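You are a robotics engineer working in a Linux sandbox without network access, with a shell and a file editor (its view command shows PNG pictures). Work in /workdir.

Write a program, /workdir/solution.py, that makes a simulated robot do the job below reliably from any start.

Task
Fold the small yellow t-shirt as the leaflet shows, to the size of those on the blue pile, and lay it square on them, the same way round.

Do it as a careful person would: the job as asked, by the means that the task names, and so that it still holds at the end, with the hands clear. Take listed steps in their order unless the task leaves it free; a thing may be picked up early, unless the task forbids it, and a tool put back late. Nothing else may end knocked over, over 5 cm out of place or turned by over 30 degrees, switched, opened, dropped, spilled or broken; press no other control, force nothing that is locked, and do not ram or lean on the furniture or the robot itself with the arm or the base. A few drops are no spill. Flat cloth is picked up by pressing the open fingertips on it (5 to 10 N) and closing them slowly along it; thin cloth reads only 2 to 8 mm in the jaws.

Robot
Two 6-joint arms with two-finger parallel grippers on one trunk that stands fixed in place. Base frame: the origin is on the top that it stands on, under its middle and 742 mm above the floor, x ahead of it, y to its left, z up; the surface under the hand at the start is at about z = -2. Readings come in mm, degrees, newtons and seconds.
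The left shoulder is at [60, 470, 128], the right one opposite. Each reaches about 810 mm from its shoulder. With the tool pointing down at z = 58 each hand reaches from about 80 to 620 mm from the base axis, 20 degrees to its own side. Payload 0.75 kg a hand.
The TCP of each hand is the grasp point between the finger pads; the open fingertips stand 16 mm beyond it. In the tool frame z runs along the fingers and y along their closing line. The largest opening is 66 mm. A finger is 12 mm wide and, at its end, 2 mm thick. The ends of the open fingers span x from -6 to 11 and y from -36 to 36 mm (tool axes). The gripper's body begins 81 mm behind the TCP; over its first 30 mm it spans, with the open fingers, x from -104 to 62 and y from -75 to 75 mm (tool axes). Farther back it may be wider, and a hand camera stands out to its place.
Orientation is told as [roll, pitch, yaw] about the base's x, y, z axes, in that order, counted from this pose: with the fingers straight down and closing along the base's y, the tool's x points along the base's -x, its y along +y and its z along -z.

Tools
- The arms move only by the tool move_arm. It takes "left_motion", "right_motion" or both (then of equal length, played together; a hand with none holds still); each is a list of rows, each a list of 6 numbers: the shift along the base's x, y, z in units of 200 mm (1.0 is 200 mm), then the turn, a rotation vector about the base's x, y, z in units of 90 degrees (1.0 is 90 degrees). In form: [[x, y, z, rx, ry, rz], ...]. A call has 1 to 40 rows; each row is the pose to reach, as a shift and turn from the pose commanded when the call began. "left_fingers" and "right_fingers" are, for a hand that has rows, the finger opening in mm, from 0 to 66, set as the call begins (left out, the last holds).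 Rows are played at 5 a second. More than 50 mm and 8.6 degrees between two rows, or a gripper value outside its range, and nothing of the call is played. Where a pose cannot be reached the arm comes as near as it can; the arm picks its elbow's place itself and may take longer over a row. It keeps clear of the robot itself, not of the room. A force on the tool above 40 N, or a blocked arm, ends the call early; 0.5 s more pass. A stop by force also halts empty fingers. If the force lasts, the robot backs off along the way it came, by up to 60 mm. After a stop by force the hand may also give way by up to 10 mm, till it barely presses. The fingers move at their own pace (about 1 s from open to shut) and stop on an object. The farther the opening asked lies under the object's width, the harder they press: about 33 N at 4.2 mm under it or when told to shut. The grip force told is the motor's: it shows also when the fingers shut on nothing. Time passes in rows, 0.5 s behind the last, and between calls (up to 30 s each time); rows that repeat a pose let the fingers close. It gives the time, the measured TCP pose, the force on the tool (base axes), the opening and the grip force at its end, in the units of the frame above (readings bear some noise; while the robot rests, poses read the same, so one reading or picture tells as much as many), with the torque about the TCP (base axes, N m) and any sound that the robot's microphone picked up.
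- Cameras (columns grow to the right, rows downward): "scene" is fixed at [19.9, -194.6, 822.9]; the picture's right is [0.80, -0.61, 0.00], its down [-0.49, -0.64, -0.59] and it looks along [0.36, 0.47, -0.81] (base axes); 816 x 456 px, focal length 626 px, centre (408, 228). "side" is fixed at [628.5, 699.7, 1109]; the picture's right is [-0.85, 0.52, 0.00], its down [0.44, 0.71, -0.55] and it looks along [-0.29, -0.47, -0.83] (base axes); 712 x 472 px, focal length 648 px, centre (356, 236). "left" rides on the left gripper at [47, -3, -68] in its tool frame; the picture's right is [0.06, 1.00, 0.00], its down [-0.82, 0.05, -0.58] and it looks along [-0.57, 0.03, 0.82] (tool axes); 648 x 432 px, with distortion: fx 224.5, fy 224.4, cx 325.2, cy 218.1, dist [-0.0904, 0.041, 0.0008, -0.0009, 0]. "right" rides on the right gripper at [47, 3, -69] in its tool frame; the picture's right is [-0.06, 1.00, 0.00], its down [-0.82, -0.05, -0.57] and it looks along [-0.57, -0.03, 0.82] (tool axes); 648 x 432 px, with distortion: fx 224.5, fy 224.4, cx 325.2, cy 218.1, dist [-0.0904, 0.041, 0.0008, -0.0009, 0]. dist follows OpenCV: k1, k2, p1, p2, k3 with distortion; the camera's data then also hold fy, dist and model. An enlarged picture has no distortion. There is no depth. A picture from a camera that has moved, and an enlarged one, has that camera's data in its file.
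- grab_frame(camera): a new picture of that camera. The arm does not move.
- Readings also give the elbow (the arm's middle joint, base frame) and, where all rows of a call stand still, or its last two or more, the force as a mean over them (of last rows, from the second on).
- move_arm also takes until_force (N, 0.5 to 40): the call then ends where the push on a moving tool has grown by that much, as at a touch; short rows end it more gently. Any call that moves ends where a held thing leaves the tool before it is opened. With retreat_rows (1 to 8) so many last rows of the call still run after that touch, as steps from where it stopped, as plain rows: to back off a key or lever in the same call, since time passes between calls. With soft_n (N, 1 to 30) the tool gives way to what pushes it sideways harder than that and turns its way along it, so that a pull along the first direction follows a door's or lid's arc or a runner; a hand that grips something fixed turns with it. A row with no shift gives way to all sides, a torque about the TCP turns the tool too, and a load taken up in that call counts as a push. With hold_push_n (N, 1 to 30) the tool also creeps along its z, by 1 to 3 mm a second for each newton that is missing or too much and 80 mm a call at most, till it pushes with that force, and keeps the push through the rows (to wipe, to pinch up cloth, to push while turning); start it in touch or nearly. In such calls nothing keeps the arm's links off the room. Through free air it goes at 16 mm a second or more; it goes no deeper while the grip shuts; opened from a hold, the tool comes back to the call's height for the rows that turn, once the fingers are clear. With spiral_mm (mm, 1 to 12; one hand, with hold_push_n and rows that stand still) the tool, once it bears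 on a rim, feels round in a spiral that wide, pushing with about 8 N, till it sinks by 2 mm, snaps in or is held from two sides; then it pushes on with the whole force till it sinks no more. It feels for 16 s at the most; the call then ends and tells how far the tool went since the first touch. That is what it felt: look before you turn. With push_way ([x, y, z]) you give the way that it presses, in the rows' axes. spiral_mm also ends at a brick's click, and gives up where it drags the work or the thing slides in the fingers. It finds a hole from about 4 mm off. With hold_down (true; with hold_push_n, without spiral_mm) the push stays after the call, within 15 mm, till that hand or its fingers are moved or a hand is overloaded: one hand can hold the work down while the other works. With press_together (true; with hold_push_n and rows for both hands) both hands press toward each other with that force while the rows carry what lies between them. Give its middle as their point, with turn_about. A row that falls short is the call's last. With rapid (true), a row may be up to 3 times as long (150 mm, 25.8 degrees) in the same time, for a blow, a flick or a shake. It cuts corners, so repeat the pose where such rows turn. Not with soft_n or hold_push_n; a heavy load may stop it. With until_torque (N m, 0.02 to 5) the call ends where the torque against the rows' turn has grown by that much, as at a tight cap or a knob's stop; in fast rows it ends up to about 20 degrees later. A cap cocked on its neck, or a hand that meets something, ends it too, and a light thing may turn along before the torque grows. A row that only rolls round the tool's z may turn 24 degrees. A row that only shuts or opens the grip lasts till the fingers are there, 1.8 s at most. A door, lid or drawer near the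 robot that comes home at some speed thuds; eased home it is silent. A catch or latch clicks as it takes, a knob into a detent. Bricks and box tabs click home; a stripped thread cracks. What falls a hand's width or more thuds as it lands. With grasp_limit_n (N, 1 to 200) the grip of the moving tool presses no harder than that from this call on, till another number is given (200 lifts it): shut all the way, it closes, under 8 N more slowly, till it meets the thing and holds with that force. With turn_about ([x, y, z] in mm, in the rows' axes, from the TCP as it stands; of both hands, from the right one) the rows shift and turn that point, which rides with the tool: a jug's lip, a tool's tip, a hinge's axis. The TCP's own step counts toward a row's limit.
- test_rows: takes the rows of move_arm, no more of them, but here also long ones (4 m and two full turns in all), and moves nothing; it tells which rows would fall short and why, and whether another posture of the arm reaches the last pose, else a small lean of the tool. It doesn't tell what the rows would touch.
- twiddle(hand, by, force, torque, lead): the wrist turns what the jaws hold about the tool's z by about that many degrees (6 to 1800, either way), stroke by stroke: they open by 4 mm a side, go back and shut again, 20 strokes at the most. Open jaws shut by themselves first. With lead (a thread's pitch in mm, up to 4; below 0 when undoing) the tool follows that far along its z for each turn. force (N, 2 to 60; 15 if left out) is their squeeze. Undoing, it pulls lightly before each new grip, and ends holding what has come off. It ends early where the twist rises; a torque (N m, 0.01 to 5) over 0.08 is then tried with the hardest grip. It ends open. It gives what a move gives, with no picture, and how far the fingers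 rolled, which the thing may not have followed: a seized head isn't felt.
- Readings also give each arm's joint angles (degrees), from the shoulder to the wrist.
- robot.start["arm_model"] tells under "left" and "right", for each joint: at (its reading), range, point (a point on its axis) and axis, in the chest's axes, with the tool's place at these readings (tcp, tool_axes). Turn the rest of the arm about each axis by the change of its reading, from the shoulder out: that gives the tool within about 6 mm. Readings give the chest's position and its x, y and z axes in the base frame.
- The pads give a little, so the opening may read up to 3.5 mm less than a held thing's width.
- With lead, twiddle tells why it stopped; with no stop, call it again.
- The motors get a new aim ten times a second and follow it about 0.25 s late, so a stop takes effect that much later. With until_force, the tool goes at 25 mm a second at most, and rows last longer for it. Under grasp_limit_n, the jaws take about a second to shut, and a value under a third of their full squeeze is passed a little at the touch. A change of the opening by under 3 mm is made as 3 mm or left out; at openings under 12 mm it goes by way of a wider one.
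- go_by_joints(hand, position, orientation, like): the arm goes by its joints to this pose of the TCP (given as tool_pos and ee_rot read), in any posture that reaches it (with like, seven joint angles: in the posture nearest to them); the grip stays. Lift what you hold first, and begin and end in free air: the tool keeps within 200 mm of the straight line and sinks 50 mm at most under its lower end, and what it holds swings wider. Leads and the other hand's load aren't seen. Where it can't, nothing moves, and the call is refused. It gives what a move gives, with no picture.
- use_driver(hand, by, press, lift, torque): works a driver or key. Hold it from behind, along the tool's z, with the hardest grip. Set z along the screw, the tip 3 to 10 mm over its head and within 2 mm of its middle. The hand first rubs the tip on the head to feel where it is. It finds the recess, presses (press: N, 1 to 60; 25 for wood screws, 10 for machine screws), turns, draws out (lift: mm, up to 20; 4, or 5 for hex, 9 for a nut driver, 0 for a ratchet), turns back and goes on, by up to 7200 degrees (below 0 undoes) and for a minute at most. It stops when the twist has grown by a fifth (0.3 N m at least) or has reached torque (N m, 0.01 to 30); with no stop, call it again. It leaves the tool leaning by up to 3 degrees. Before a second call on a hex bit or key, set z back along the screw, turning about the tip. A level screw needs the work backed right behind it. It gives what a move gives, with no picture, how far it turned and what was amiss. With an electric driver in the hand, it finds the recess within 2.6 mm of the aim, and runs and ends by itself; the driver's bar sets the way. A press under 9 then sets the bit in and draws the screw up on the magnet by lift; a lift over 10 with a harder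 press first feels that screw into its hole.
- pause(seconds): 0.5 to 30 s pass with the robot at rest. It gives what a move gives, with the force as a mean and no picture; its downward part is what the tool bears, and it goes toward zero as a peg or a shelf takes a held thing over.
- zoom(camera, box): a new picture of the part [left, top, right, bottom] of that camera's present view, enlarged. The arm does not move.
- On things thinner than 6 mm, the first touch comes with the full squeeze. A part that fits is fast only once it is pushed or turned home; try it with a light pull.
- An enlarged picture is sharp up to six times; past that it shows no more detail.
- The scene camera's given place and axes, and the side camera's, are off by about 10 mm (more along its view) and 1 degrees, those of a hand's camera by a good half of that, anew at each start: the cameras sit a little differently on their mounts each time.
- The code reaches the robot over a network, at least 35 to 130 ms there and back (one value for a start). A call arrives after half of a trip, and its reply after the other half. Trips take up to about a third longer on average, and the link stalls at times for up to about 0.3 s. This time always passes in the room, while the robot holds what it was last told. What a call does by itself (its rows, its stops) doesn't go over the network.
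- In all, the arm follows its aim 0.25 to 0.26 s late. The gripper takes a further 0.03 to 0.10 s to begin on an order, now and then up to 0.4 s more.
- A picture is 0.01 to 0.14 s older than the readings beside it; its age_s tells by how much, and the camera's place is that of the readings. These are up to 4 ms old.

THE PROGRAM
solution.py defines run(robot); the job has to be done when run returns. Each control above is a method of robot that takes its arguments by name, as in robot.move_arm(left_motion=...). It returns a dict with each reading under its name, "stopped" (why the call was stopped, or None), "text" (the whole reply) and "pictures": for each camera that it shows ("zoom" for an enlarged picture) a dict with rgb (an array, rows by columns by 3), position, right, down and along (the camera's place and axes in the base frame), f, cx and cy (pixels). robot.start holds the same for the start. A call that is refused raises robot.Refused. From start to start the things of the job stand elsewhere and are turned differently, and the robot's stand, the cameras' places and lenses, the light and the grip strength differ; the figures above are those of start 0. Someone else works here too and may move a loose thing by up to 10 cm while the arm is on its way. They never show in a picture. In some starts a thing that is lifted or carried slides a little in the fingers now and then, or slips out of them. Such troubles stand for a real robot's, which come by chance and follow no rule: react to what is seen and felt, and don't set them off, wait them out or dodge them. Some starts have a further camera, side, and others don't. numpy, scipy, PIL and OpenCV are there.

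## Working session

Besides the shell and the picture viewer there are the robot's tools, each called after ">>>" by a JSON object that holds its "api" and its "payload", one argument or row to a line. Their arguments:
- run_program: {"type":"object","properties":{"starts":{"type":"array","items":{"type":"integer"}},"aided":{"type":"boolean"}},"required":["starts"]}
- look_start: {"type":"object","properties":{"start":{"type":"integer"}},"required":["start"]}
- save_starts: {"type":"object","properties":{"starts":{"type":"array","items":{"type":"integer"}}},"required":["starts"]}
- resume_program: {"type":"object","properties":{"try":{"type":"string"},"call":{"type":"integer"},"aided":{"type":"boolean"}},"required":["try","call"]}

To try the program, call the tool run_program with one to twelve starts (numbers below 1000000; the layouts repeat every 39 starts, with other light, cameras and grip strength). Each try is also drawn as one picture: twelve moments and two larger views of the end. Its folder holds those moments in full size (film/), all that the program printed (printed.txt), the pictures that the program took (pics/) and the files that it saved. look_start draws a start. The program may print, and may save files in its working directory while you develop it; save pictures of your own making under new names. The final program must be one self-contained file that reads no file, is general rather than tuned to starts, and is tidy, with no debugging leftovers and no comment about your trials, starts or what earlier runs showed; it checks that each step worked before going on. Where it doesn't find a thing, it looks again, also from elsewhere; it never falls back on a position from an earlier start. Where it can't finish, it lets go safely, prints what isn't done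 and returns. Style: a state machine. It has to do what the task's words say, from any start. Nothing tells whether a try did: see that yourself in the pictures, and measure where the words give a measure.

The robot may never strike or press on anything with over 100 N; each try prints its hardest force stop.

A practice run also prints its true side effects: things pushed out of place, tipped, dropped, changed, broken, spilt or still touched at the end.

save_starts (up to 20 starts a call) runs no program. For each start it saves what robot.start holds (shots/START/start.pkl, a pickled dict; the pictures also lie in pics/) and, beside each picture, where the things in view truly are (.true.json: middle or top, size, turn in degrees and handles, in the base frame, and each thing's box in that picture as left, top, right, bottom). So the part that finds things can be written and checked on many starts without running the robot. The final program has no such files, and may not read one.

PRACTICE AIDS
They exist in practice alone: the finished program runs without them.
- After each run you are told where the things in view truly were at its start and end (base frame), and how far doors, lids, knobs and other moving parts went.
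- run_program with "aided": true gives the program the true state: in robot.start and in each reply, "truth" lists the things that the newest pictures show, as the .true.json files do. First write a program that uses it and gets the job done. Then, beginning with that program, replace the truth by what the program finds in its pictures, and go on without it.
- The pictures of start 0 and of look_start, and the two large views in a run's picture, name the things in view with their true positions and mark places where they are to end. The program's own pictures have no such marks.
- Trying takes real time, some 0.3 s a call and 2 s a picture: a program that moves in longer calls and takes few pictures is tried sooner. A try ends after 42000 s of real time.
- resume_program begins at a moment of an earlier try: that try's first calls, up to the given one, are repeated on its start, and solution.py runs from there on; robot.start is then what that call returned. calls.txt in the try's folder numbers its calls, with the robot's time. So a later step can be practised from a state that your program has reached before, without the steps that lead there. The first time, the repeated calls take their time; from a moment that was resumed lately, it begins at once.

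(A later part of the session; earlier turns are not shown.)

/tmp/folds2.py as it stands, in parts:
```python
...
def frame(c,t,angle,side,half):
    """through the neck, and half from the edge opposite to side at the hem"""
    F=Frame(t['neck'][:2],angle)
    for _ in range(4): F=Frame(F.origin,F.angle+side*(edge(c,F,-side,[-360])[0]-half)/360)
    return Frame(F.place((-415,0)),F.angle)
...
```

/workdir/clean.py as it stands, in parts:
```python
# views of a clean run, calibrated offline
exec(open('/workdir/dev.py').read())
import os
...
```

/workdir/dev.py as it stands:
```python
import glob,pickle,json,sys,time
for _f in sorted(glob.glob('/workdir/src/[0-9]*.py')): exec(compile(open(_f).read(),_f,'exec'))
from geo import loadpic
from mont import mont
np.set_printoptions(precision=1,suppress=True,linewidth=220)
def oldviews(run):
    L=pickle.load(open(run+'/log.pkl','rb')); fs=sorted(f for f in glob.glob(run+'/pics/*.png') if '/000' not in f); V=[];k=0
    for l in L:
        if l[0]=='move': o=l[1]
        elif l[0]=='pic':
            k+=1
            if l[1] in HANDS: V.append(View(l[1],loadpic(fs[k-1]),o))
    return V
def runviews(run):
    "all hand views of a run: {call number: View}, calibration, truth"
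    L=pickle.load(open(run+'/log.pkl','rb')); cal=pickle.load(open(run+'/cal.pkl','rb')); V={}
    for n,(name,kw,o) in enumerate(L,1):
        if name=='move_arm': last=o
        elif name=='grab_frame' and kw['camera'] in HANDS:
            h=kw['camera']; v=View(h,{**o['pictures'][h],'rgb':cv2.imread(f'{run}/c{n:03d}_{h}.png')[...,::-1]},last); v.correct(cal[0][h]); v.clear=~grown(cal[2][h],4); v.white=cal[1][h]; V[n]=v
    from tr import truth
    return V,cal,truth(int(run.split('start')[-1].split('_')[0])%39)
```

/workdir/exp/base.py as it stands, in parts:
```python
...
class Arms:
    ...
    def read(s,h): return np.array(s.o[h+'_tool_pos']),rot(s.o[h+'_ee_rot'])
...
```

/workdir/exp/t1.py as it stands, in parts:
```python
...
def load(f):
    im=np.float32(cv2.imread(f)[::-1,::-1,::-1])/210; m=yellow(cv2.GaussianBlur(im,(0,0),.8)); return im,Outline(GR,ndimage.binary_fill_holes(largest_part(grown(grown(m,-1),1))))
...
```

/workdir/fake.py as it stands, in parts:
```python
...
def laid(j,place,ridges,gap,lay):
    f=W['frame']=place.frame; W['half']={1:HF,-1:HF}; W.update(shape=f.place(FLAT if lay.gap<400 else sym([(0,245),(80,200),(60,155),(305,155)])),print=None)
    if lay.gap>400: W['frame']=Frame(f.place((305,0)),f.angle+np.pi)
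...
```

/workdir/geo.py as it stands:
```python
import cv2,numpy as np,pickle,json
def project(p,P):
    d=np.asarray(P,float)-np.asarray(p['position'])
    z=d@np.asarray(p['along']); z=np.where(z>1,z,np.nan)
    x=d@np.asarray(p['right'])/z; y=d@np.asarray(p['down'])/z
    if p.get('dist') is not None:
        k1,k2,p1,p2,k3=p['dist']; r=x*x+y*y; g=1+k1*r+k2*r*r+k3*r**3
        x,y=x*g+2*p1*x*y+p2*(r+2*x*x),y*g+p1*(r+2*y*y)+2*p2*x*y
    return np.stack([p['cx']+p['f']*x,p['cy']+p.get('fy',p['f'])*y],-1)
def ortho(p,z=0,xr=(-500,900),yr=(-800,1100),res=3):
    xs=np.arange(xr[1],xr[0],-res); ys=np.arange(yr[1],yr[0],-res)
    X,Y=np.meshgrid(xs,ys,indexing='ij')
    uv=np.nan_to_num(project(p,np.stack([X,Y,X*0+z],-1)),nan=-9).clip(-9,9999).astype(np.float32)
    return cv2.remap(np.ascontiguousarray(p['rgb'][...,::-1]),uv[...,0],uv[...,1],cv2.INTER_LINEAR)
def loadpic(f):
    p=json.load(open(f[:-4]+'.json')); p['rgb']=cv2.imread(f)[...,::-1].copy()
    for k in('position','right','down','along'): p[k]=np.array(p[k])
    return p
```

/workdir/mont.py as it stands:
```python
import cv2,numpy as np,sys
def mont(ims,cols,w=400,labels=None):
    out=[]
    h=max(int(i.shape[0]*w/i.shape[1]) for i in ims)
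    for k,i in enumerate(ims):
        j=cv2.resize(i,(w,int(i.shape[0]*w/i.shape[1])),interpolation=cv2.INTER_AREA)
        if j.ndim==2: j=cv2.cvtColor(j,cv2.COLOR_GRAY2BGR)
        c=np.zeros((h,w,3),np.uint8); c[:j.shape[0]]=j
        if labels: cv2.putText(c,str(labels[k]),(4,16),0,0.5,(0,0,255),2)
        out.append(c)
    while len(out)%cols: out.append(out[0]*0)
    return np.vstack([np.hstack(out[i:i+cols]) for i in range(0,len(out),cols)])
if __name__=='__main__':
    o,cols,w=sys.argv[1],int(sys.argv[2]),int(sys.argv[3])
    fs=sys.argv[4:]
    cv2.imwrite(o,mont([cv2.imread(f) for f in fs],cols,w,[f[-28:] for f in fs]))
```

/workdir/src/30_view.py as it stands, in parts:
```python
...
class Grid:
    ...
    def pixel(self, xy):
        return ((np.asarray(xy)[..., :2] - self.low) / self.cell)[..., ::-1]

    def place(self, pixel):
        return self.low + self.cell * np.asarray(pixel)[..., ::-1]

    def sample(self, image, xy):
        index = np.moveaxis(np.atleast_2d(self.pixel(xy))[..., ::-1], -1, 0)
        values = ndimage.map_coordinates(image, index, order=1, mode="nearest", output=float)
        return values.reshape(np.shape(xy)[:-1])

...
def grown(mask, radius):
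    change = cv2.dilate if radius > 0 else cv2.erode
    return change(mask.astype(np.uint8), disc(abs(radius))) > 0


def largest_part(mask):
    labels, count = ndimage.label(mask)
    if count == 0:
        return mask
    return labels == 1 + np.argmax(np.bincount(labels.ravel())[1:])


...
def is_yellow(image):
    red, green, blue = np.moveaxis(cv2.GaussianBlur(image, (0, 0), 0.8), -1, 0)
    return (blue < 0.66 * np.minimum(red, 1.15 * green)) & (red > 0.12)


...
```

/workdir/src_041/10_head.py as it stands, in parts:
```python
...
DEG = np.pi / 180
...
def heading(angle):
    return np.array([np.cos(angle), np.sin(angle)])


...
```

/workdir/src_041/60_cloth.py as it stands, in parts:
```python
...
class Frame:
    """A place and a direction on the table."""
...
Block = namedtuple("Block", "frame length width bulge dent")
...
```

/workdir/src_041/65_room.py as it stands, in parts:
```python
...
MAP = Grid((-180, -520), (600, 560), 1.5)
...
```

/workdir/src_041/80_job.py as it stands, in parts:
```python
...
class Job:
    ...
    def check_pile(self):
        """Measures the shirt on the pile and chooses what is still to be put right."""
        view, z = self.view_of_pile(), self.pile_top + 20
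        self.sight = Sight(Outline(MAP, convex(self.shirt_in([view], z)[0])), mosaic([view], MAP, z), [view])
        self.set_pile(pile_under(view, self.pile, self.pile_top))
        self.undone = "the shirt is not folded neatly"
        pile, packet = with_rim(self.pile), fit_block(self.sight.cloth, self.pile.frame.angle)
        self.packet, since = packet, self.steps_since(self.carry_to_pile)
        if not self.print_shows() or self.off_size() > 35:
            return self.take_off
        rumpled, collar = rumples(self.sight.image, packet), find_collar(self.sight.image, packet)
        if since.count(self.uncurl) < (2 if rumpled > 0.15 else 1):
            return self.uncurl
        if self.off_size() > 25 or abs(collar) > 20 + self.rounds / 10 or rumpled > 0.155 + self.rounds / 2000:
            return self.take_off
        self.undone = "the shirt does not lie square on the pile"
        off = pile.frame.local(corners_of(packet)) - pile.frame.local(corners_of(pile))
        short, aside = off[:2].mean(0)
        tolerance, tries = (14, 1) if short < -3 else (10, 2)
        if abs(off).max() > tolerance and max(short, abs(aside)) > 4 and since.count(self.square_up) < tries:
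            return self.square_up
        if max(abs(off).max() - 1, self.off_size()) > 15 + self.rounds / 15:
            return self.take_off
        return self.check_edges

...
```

```bash
cd /workdir; cat > /tmp/setc.py <<'E'
exec(open('/workdir/dev.py').read())
R=[r for r in pickle.load(open('/tmp/laid.pkl','rb')) if r['next'] in('finish','check_edges')]
def collar(image, block, us, ra, rb,band):
    shade = np.log(image[..., 0] + 0.02)
    dark = np.clip(cv2.GaussianBlur(shade, (0, 0), 3) - cv2.GaussianBlur(shade, (0, 0), 0.8), -0.04, 0.04) / 0.04
    dark *= grown(is_yellow(image), -2)
    tried = np.array(list(itertools.product(us, range(-44, 45, 2), ra, rb)))
    arc = heading(np.linspace(115, 245, 21) * DEG).T
    p = np.mean([MAP.sample(dark, block.frame.place(tried[:, None, :2] + (block.length, 0) + (tried[:, None, 2:] - b) * arc)) for b in (0, band)], (0, 2))
    t=tried[p.argmax()]; return t[2]-t[0],t[1],round(p.max(),2),t
rows=[]
for r in R:
    pk=Block(Frame(*r['pk'][:2]),*r['pk'][2:]); im=np.float32(r['im'])
    m=grown(ndimage.binary_fill_holes(grown(largest_part(grown(is_yellow(im),-1)),7)),-6)
    v,u=np.meshgrid(np.arange(-75,76,3),np.arange(260)); e=(u*(MAP.sample(np.float32(m),pk.frame.place(np.stack([u,v],-1)))>.5)).max(0)
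    uu,vv=np.meshgrid(np.arange(230,100,-1.),np.arange(105,-105,-1.),indexing='ij'); P=np.float32(MAP.pixel(pk.frame.place(np.stack([uu,vv],-1))))
    c=np.uint8(np.clip(cv2.remap(im,P,None,cv2.INTER_CUBIC)[...,::-1]*230,0,255)).copy()
    d=collar(im,pk,range(-34,15,2),range(51,67,5),range(50,63,4),13)
    sb=round(pk.length-r['neck'][0]); so=round(e.max()-np.median(e))
    cv2.putText(c,'%s sb%d out%d d%d'%(r['id'].split('/')[1],sb,so,d[0]),(2,124),0,.45,(0,0,255),1)
    rows.append((so,sb,r['id'],d,round(r['neck'][1]),c))
rows.sort(key=lambda r:r[:2]); I=[r[-1] for r in rows]
for r in rows: print(*r[:-1])
while len(I)%8: I.append(I[0]*0)
cv2.imwrite('v/a.png',np.vstack([np.hstack(I[i:i+8]) for i in range(0,len(I),8)]))
E
python3 /tmp/setc.py
```

```text
1 18 032/1779/247 (np.int64(88), np.int64(-10), np.float64(0.33), array([-32, -10,  56,  54])) -8
2 8 028/1630/268 (np.int64(74), np.int64(8), np.float64(0.6), array([-8,  8, 66, 50])) 17
2 23 041/624131/287 (np.int64(37), np.int64(-4), np.float64(0.37), array([14, -4, 51, 54])) 11
3 6 028/1632/201 (np.int64(61), np.int64(12), np.float64(0.57), array([ 0, 12, 61, 50])) 7
3 32 032/1721/248 (np.int64(96), np.int64(-8), np.float64(0.37), array([-30,  -8,  66,  54])) 6
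4 3 028/1615/235 (np.int64(58), np.int64(6), np.float64(0.45), array([-2,  6, 56, 58])) 10
4 9 032/1723/291 (np.int64(72), np.int64(8), np.float64(0.48), array([-6,  8, 66, 50])) 16
4 12 028/1634/224 (np.int64(70), np.int64(-14), np.float64(0.43), array([ -4, -14,  66,  50])) -11
4 13 032/1783/239 (np.int64(78), np.int64(-10), np.float64(0.32), array([-12, -10,  66,  58])) 4
4 13 033/1818/261 (np.int64(78), np.int64(-6), np.float64(0.44), array([-22,  -6,  56,  50])) 6
5 9 033/1822/199 (np.int64(65), np.int64(6), np.float64(0.5), array([-14,   6,  51,  50])) 16
5 39 032/1726/266 (np.int64(96), np.int64(-6), np.float64(0.43), array([-30,  -6,  66,  50])) -4
6 11 027/1585/223 (np.int64(83), np.int64(4), np.float64(0.33), array([-32,   4,  51,  54])) 13
6 15 027/1592/300 (np.int64(75), np.int64(14), np.float64(0.71), array([-24,  14,  51,  50])) 17
6 16 027/1569/223 (np.int64(73), np.int64(8), np.float64(0.3), array([-22,   8,  51,  58])) 20
6 16 028/1635/205 (np.int64(61), np.int64(6), np.float64(0.43), array([-10,   6,  51,  50])) 11
7 22 026/1521/627 (np.int64(73), np.int64(4), np.float64(0.42), array([-12,   4,  61,  50])) 8
7 22 026/1550/483 (np.int64(74), np.int64(-14), np.float64(0.42), array([ -8, -14,  66,  50])) -6
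8 1 033/1810/275 (np.int64(64), np.int64(12), np.float64(0.53), array([-8, 12, 56, 50])) 9
8 5 041/426606/674 (np.int64(66), np.int64(-4), np.float64(0.46), array([-10,  -4,  56,  50])) 7
8 9 032/1745/209 (np.int64(67), np.int64(-8), np.float64(0.49), array([-6, -8, 61, 50])) -14
8 10 041/277864/249 (np.int64(64), np.int64(-6), np.float64(0.62), array([-8, -6, 56, 50])) -6
8 10 041/648101/234 (np.int64(85), np.int64(-6), np.float64(0.47), array([-34,  -6,  51,  54])) -7
8 11 031/1715/189 (np.int64(63), np.int64(6), np.float64(0.52), array([-12,   6,  51,  50])) 15
8 16 041/50534/768 (np.int64(70), np.int64(-8), np.float64(0.54), array([-14,  -8,  56,  50])) -12
9 6 026/1548/247 (np.int64(72), np.int64(-4), np.float64(0.51), array([-6, -4, 66, 50])) 3
9 9 027/1597/172 (np.int64(67), np.int64(8), np.float64(0.41), array([-16,   8,  51,  50])) 8
10 11 026/1523/388 (np.int64(78), np.int64(-4), np.float64(0.43), array([-22,  -4,  56,  50])) 10
10 12 031/1680/244 (np.int64(70), np.int64(0), np.float64(0.38), array([-4,  0, 66, 50])) 4
10 14 028/1604/200 (np.int64(74), np.int64(-8), np.float64(0.64), array([-8, -8, 66, 50])) -13
10 14 041/594756/227 (np.int64(70), np.int64(-8), np.float64(0.62), array([-4, -8, 66, 50])) -5
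10 18 032/1744/255 (np.int64(68), np.int64(-6), np.float64(0.59), array([-2, -6, 66, 50])) -2
10 32 041/364347/243 (np.int64(83), np.int64(0), np.float64(0.6), array([-32,   0,  51,  54])) 1
11 7 027/1567/507 (np.int64(71), np.int64(18), np.float64(0.62), array([-10,  18,  61,  50])) 18
11 9 041/144264/262 (np.int64(45), np.int64(18), np.float64(0.35), array([ 6, 18, 51, 62])) 16
11 12 041/324445/496 (np.int64(66), np.int64(-6), np.float64(0.41), array([ 0, -6, 66, 50])) 4
11 17 026/1524/213 (np.int64(68), np.int64(2), np.float64(0.41), array([-2,  2, 66, 54])) 2
11 37 033/1804/186 (np.int64(87), np.int64(10), np.float64(0.59), array([-26,  10,  61,  50])) 25
12 11 028/1627/444 (np.int64(92), np.int64(-8), np.float64(0.29), array([-26,  -8,  66,  50])) 1
12 20 031/1678/185 (np.int64(68), np.int64(12), np.float64(0.41), array([-12,  12,  56,  50])) 14
12 22 041/482140/418 (np.int64(73), np.int64(-20), np.float64(0.31), array([-22, -20,  51,  50])) -16
12 29 026/1552/471 (np.int64(98), np.int64(-16), np.float64(0.35), array([-32, -16,  66,  50])) -10
13 18 026/1529/208 (np.int64(69), np.int64(6), np.float64(0.51), array([-8,  6, 61, 50])) 4
13 18 031/1692/221 (np.int64(67), np.int64(-4), np.float64(0.47), array([-6, -4, 61, 50])) 12
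13 26 027/1574/245 (np.int64(68), np.int64(-10), np.float64(0.38), array([-12, -10,  56,  50])) 6
15 15 041/679957/679 (np.int64(76), np.int64(-2), np.float64(0.35), array([-10,  -2,  66,  50])) 3
15 28 033/1795/204 (np.int64(76), np.int64(-22), np.float64(0.37), array([-20, -22,  56,  50])) -5
15 32 041/396318/836 (np.int64(90), np.int64(0), np.float64(0.48), array([-34,   0,  56,  54])) -1
27 54 028/1618/360 (np.int64(93), np.int64(14), np.float64(0.22), array([-32,  14,  61,  54])) -17
```

View /workdir/v/a.png

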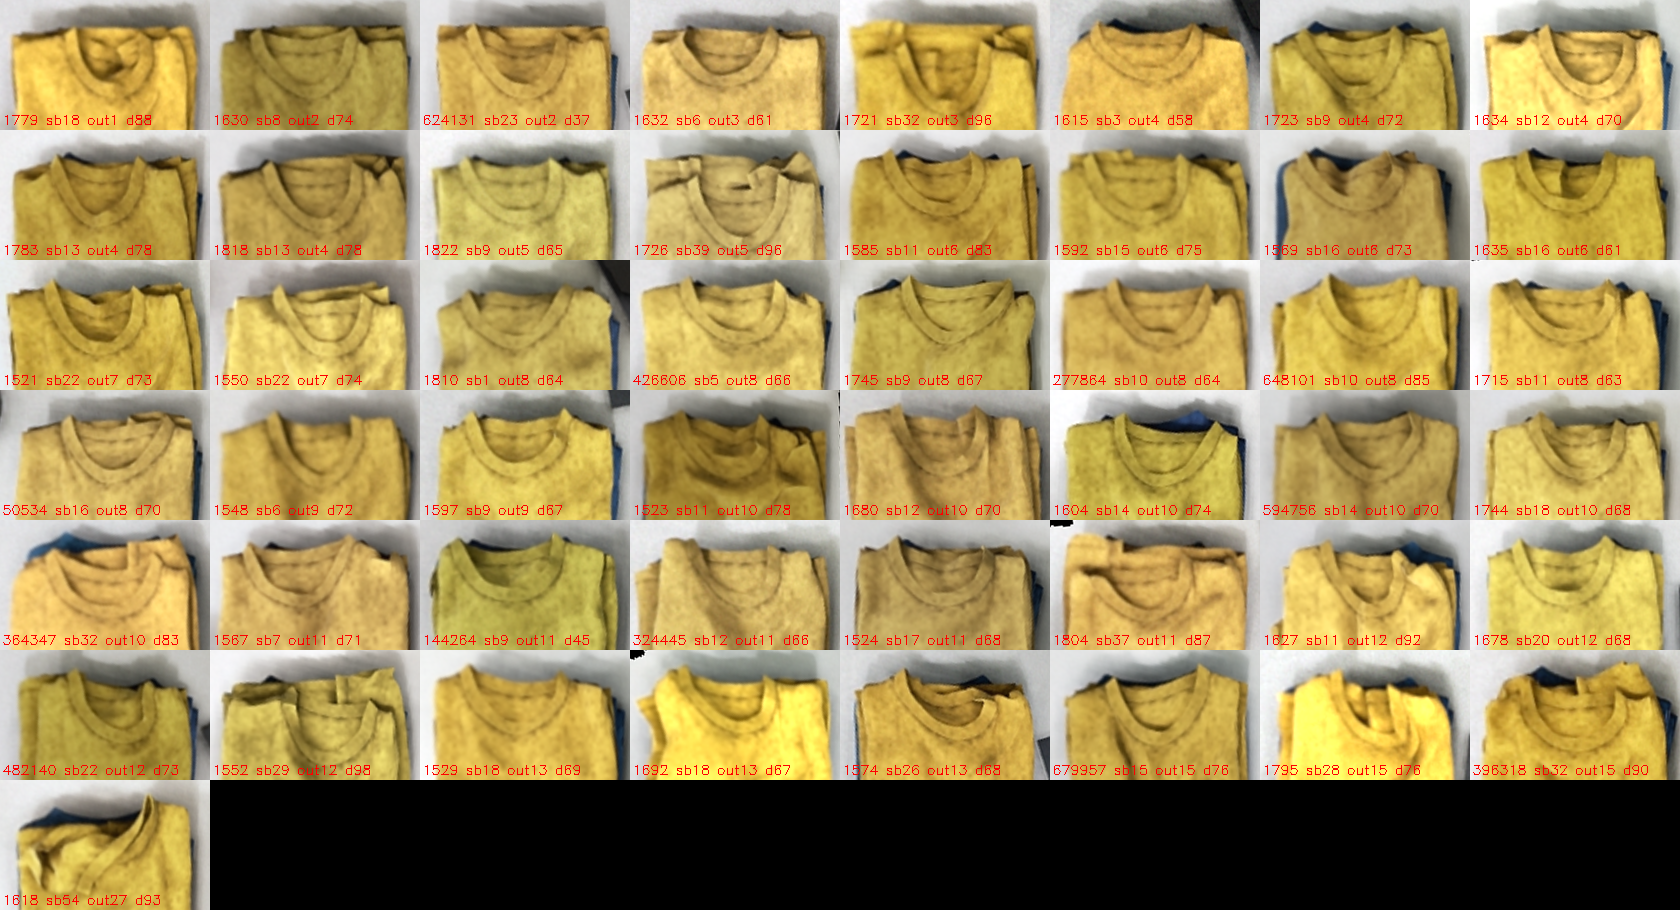

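```bash
cd /workdir && cmp solution.py final_041.py && echo same && wc -l src/* && cat src/65_room.py
```

```text
same
    62 src/10_head.py
   104 src/20_kin.py
   122 src/30_view.py
   136 src/40_calib.py
   196 src/45_plan.py
   113 src/50_arms.py
   148 src/60_cloth.py
   168 src/65_room.py
   203 src/70_hands.py
   137 src/75_places.py
   892 src/80_job.py
  2281 total

# ---------------------------------------------------------------- the other things on the table

MAP = Grid((-180, -520), (600, 560), 1.5)
CARD_LEAN, CARD_HALF_WIDTH, CARD_HEIGHT = 28 * DEG, 210.0, 265.0
LEAST_PILE_HEIGHT = 35.0


def middle_of_drawings(views, frame, table):
    """Where along the leaflet's foot its row of yellow drawings has its middle."""
    across, up = np.meshgrid(np.arange(-550, 550, 2.0), np.arange(160, 260, 2.0))
    face = at_height(frame.place(np.stack([up * np.sin(CARD_LEAN), across], -1)), table + up * np.cos(CARD_LEAN))
    yellow, seen = 0, 0
    for view in views:
        image, clear = view.colours_at(face)
        yellow, seen = yellow + (is_yellow(image) & clear), seen + clear
    drawn = across[0, (yellow > 0.5 * seen + 0.6).sum(0) > 2]
    return (drawn[0] + drawn[-1]) / 2 if len(drawn) and abs(np.ptp(drawn) - 378) < 35 else np.inf


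def find_leaflet(views, points, table):
    """The frame at the middle of the leaflet's foot, pointing to its back, from points on its print."""
    height = points[:, 2] - table
    points = points[(height > 12) & (height < CARD_HEIGHT) & (points[:, 0] > 250) & (norm(points) < 900)]
    setback, high = (points[:, 2] - table) * np.tan(CARD_LEAN), points[:, 2] > table + 60
    if high.sum() < 30:
        return None
    votes = []
    for angle in np.arange(-50, 50) * DEG:
        feet = np.sort((points[:, :2] @ heading(angle) - setback)[high])
        counts = np.searchsorted(feet, feet + 12) - np.arange(len(feet))
        votes.append((counts.max(), angle, feet[counts.argmax()] + 6))
    _, angle, foot = max(votes)
    frame = Frame(foot * heading(angle), angle)
    u, v = frame.local(points).T
    middle = middle_of_drawings(views, frame, table) - 10
    on_card = (abs(u - setback) < 10) & (abs(v - middle) < CARD_HALF_WIDTH)
    if on_card.sum() < 50 or np.ptp(points[on_card, 2]) < 80:
        return None
    slope, shift = np.polyfit(v[on_card], (u - setback)[on_card], 1)
    return Frame(frame.place((shift + slope * middle, middle)), angle - slope)


def leaflet_box(frame, table):
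    axes = spin(2, frame.angle) @ spin(1, CARD_LEAN)
    return Box(at_height(frame.origin, table) + axes @ [60, 0, 150], axes, (60, CARD_HALF_WIDTH + 10, 155))


def find_pile(views, z, before=None):
    """The pile's top as a block, from views that have the whole of it between them."""
    blue, seen = 0, 0
    for view in views:
        image, clear = view.colours(MAP, z)
        blue, seen = blue + (is_blue(image) & clear), seen + clear
    mask = ndimage.binary_fill_holes(largest_part(grown(grown(grown(blue > 0.7 * seen, 2), -5), 3)))
    if not 25000 < mask.sum() * MAP.cell ** 2 < 70000:
        return None
    outline = Outline(MAP, mask)
    corners = cv2.boxPoints(cv2.minAreaRect(np.float32(outline.rim)))
    frame = Frame(corners.mean(0), bearing(max(np.diff(corners, axis=0), key=norm)))
    if before:
        return fit_block(outline, frame.angle + np.pi * (frame.along @ before.frame.along < 0))
    u, v = frame.local(outline.points).T
    shade = np.log(mosaic(views, MAP, z)[..., 2] + 0.02)
    lines = abs(cv2.GaussianBlur(shade, (0, 0), 1.5) - cv2.GaussianBlur(shade, (0, 0), 4))[mask]

    def collar_signs(depth):
        """The collar's end has sloping shoulders, and the collar's seams show near it."""
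        return np.log(lines[(depth > 18) & (depth < 60) & (abs(v) < 50)].mean()) - 2 * np.log((depth < 16).sum())

    turned = collar_signs(u - u.min()) > collar_signs(u.max() - u)
    return fit_block(outline, frame.angle + np.pi * turned)


def with_rim(pile):
    """The pile with the rounded rim that lies around its top."""
    return pile._replace(frame=Frame(pile.frame.place((-2.5, 0)), pile.frame.angle), length=pile.length + 5, width=pile.width + 5)


def height_of(block, points):
    """The height of a folded thing's top, from the points in space that lie on it."""
    u, v = block.frame.local(points).T
    on_top = (u > 15) & (u < block.length - 25) & (abs(v) < block.width / 2 - 15) & (abs(points[:, 2] - 50) < 50)
    return np.median(points[on_top, 2]) if on_top.sum() >= 5 else None


def pile_under(view, pile, z):
    """Where the pile has got to under the shirt, from what still shows of its rim."""
    image, clear = view.colours(MAP, z)
    shirt = convex(largest_part(grown(is_yellow(image) & clear, -1)))
    rim = Outline(MAP, largest_part(grown(grown(shirt | is_blue(image) & clear, 3), -3))).rim[::3]
    shows = Outline(MAP, shirt).depth(rim) < -5

    def moved(x):
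        return Frame(Frame(middle_of(pile) + x[:2], pile.frame.angle + x[2] / 100).place((-pile.length / 2, 0)),
                     pile.frame.angle + x[2] / 100)

    def misfit(x):
        u, v = moved(x).local(rim).T
        depth = np.minimum.reduce([u, pile.width / 2 - abs(v), pile.length - 0.35 * abs(abs(v) - 48) - u])
        return np.r_[np.where(shows, depth, np.maximum(depth, 0)), np.tile(x / 8, 200)]

    return pile._replace(frame=moved(least_squares(misfit, np.zeros(3), loss="soft_l1", f_scale=3).x))


def find_collar(image, block):
    """How far from a folded shirt's middle the dark arcs of its collar lie."""
    shade = np.log(image[..., 0] + 0.02)
    dark = np.clip(cv2.GaussianBlur(shade, (0, 0), 3) - cv2.GaussianBlur(shade, (0, 0), 0.8), -0.04, 0.04) / 0.04
    dark *= grown(is_yellow(image), -2)
    tried = np.array(list(itertools.product(range(-14, 15, 2), range(-44, 45, 2), range(36, 57, 5), range(42, 59, 4))))
    arc = heading(np.linspace(115, 245, 21) * DEG).T
    plainness = np.mean([MAP.sample(dark, block.frame.place(tried[:, None, :2] + (block.length, 0)
                                                            + (tried[:, None, 2:] - band) * arc))
                         for band in (0, 11)], (0, 2))
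    return tried[plainness.argmax(), 1]


def rumples(image, block):
    """How strong the shadows are at a folded shirt's collar end, most of all on the chest below the collar."""
    from_end = block.length - block.frame.local(MAP.xy)[..., 0]
    end = grown(ndimage.binary_fill_holes(largest_part(is_yellow(image))), -3) & (from_end < 95)
    shade = np.log(image[..., 0] + 0.02) * end
    fine, coarse = (cv2.GaussianBlur(shade, (0, 0), blur) / (cv2.GaussianBlur(np.float32(end), (0, 0), blur) + 1e-6)
                    for blur in (1.3, 4.5))
    return sum((fine - coarse)[part].std() for part in (end, end & (from_end > 48)))


def side_edge(mask, block, side):
    """How far out a folded shirt reaches on the map, at even steps along this side."""
    u, v = np.meshgrid(np.arange(17, block.length - 30, 3), np.arange(160))
    return (v * (MAP.sample(np.float32(mask), block.frame.place(np.stack([u, side * v], -1))) > 0.5)).max(0)


def sticking_out(edge):
    """How far anything reaches beyond the straight line along such an edge."""
    steps = np.flatnonzero(edge > 62)
    if len(steps) < 10:
        raise Trouble("the shirt's edge does not show")
    level = edge[steps] - theilslopes(edge[steps], steps)[0] * steps
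    return level.max() - np.median(level)


def convex(mask):
    if not mask.any():
        raise Trouble("the shirt is not found")
    return MAP.fill(cv2.convexHull(np.float32(MAP.xy[mask]))[:, 0])


def pile_box(pile, top):
    return Box(at_height(middle_of(pile), top - 50), spin(2, pile.frame.angle), (pile.length / 2 + 3, pile.width / 2 + 5, 50))


def find_far_edge(views, table):
    """The frame, pointing outward, on the straight line ahead across which the colour changes most."""
    grid = Grid((200, -420), (680, 420), 3.0)
    image = mosaic(views, grid, table)
    bare = ~grown(is_yellow(image) | is_blue(image) | (image.sum(-1) < 0.1), 4)
    xy, colours, steps = grid.xy[bare], np.log(image[bare] + 0.02), []
    colours += 3 * (colours - colours.mean(1, keepdims=True))
    for angle in np.arange(-25, 26) * DEG:
        strips = np.clip((xy @ heading(angle) - 340) / 3, 0, 90).astype(int)
        means = np.array([np.bincount(strips, channel, 91) for channel in colours.T]) / (np.bincount(strips, None, 91) + 1)
        step = norm((means[:, 5:-1] - means[:, 1:-5]).T)
        steps.append((step.max(), angle, 350 + 3 * step.argmax()))
    _, angle, distance = max(steps)
    return Frame(distance * heading(angle), angle)
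```

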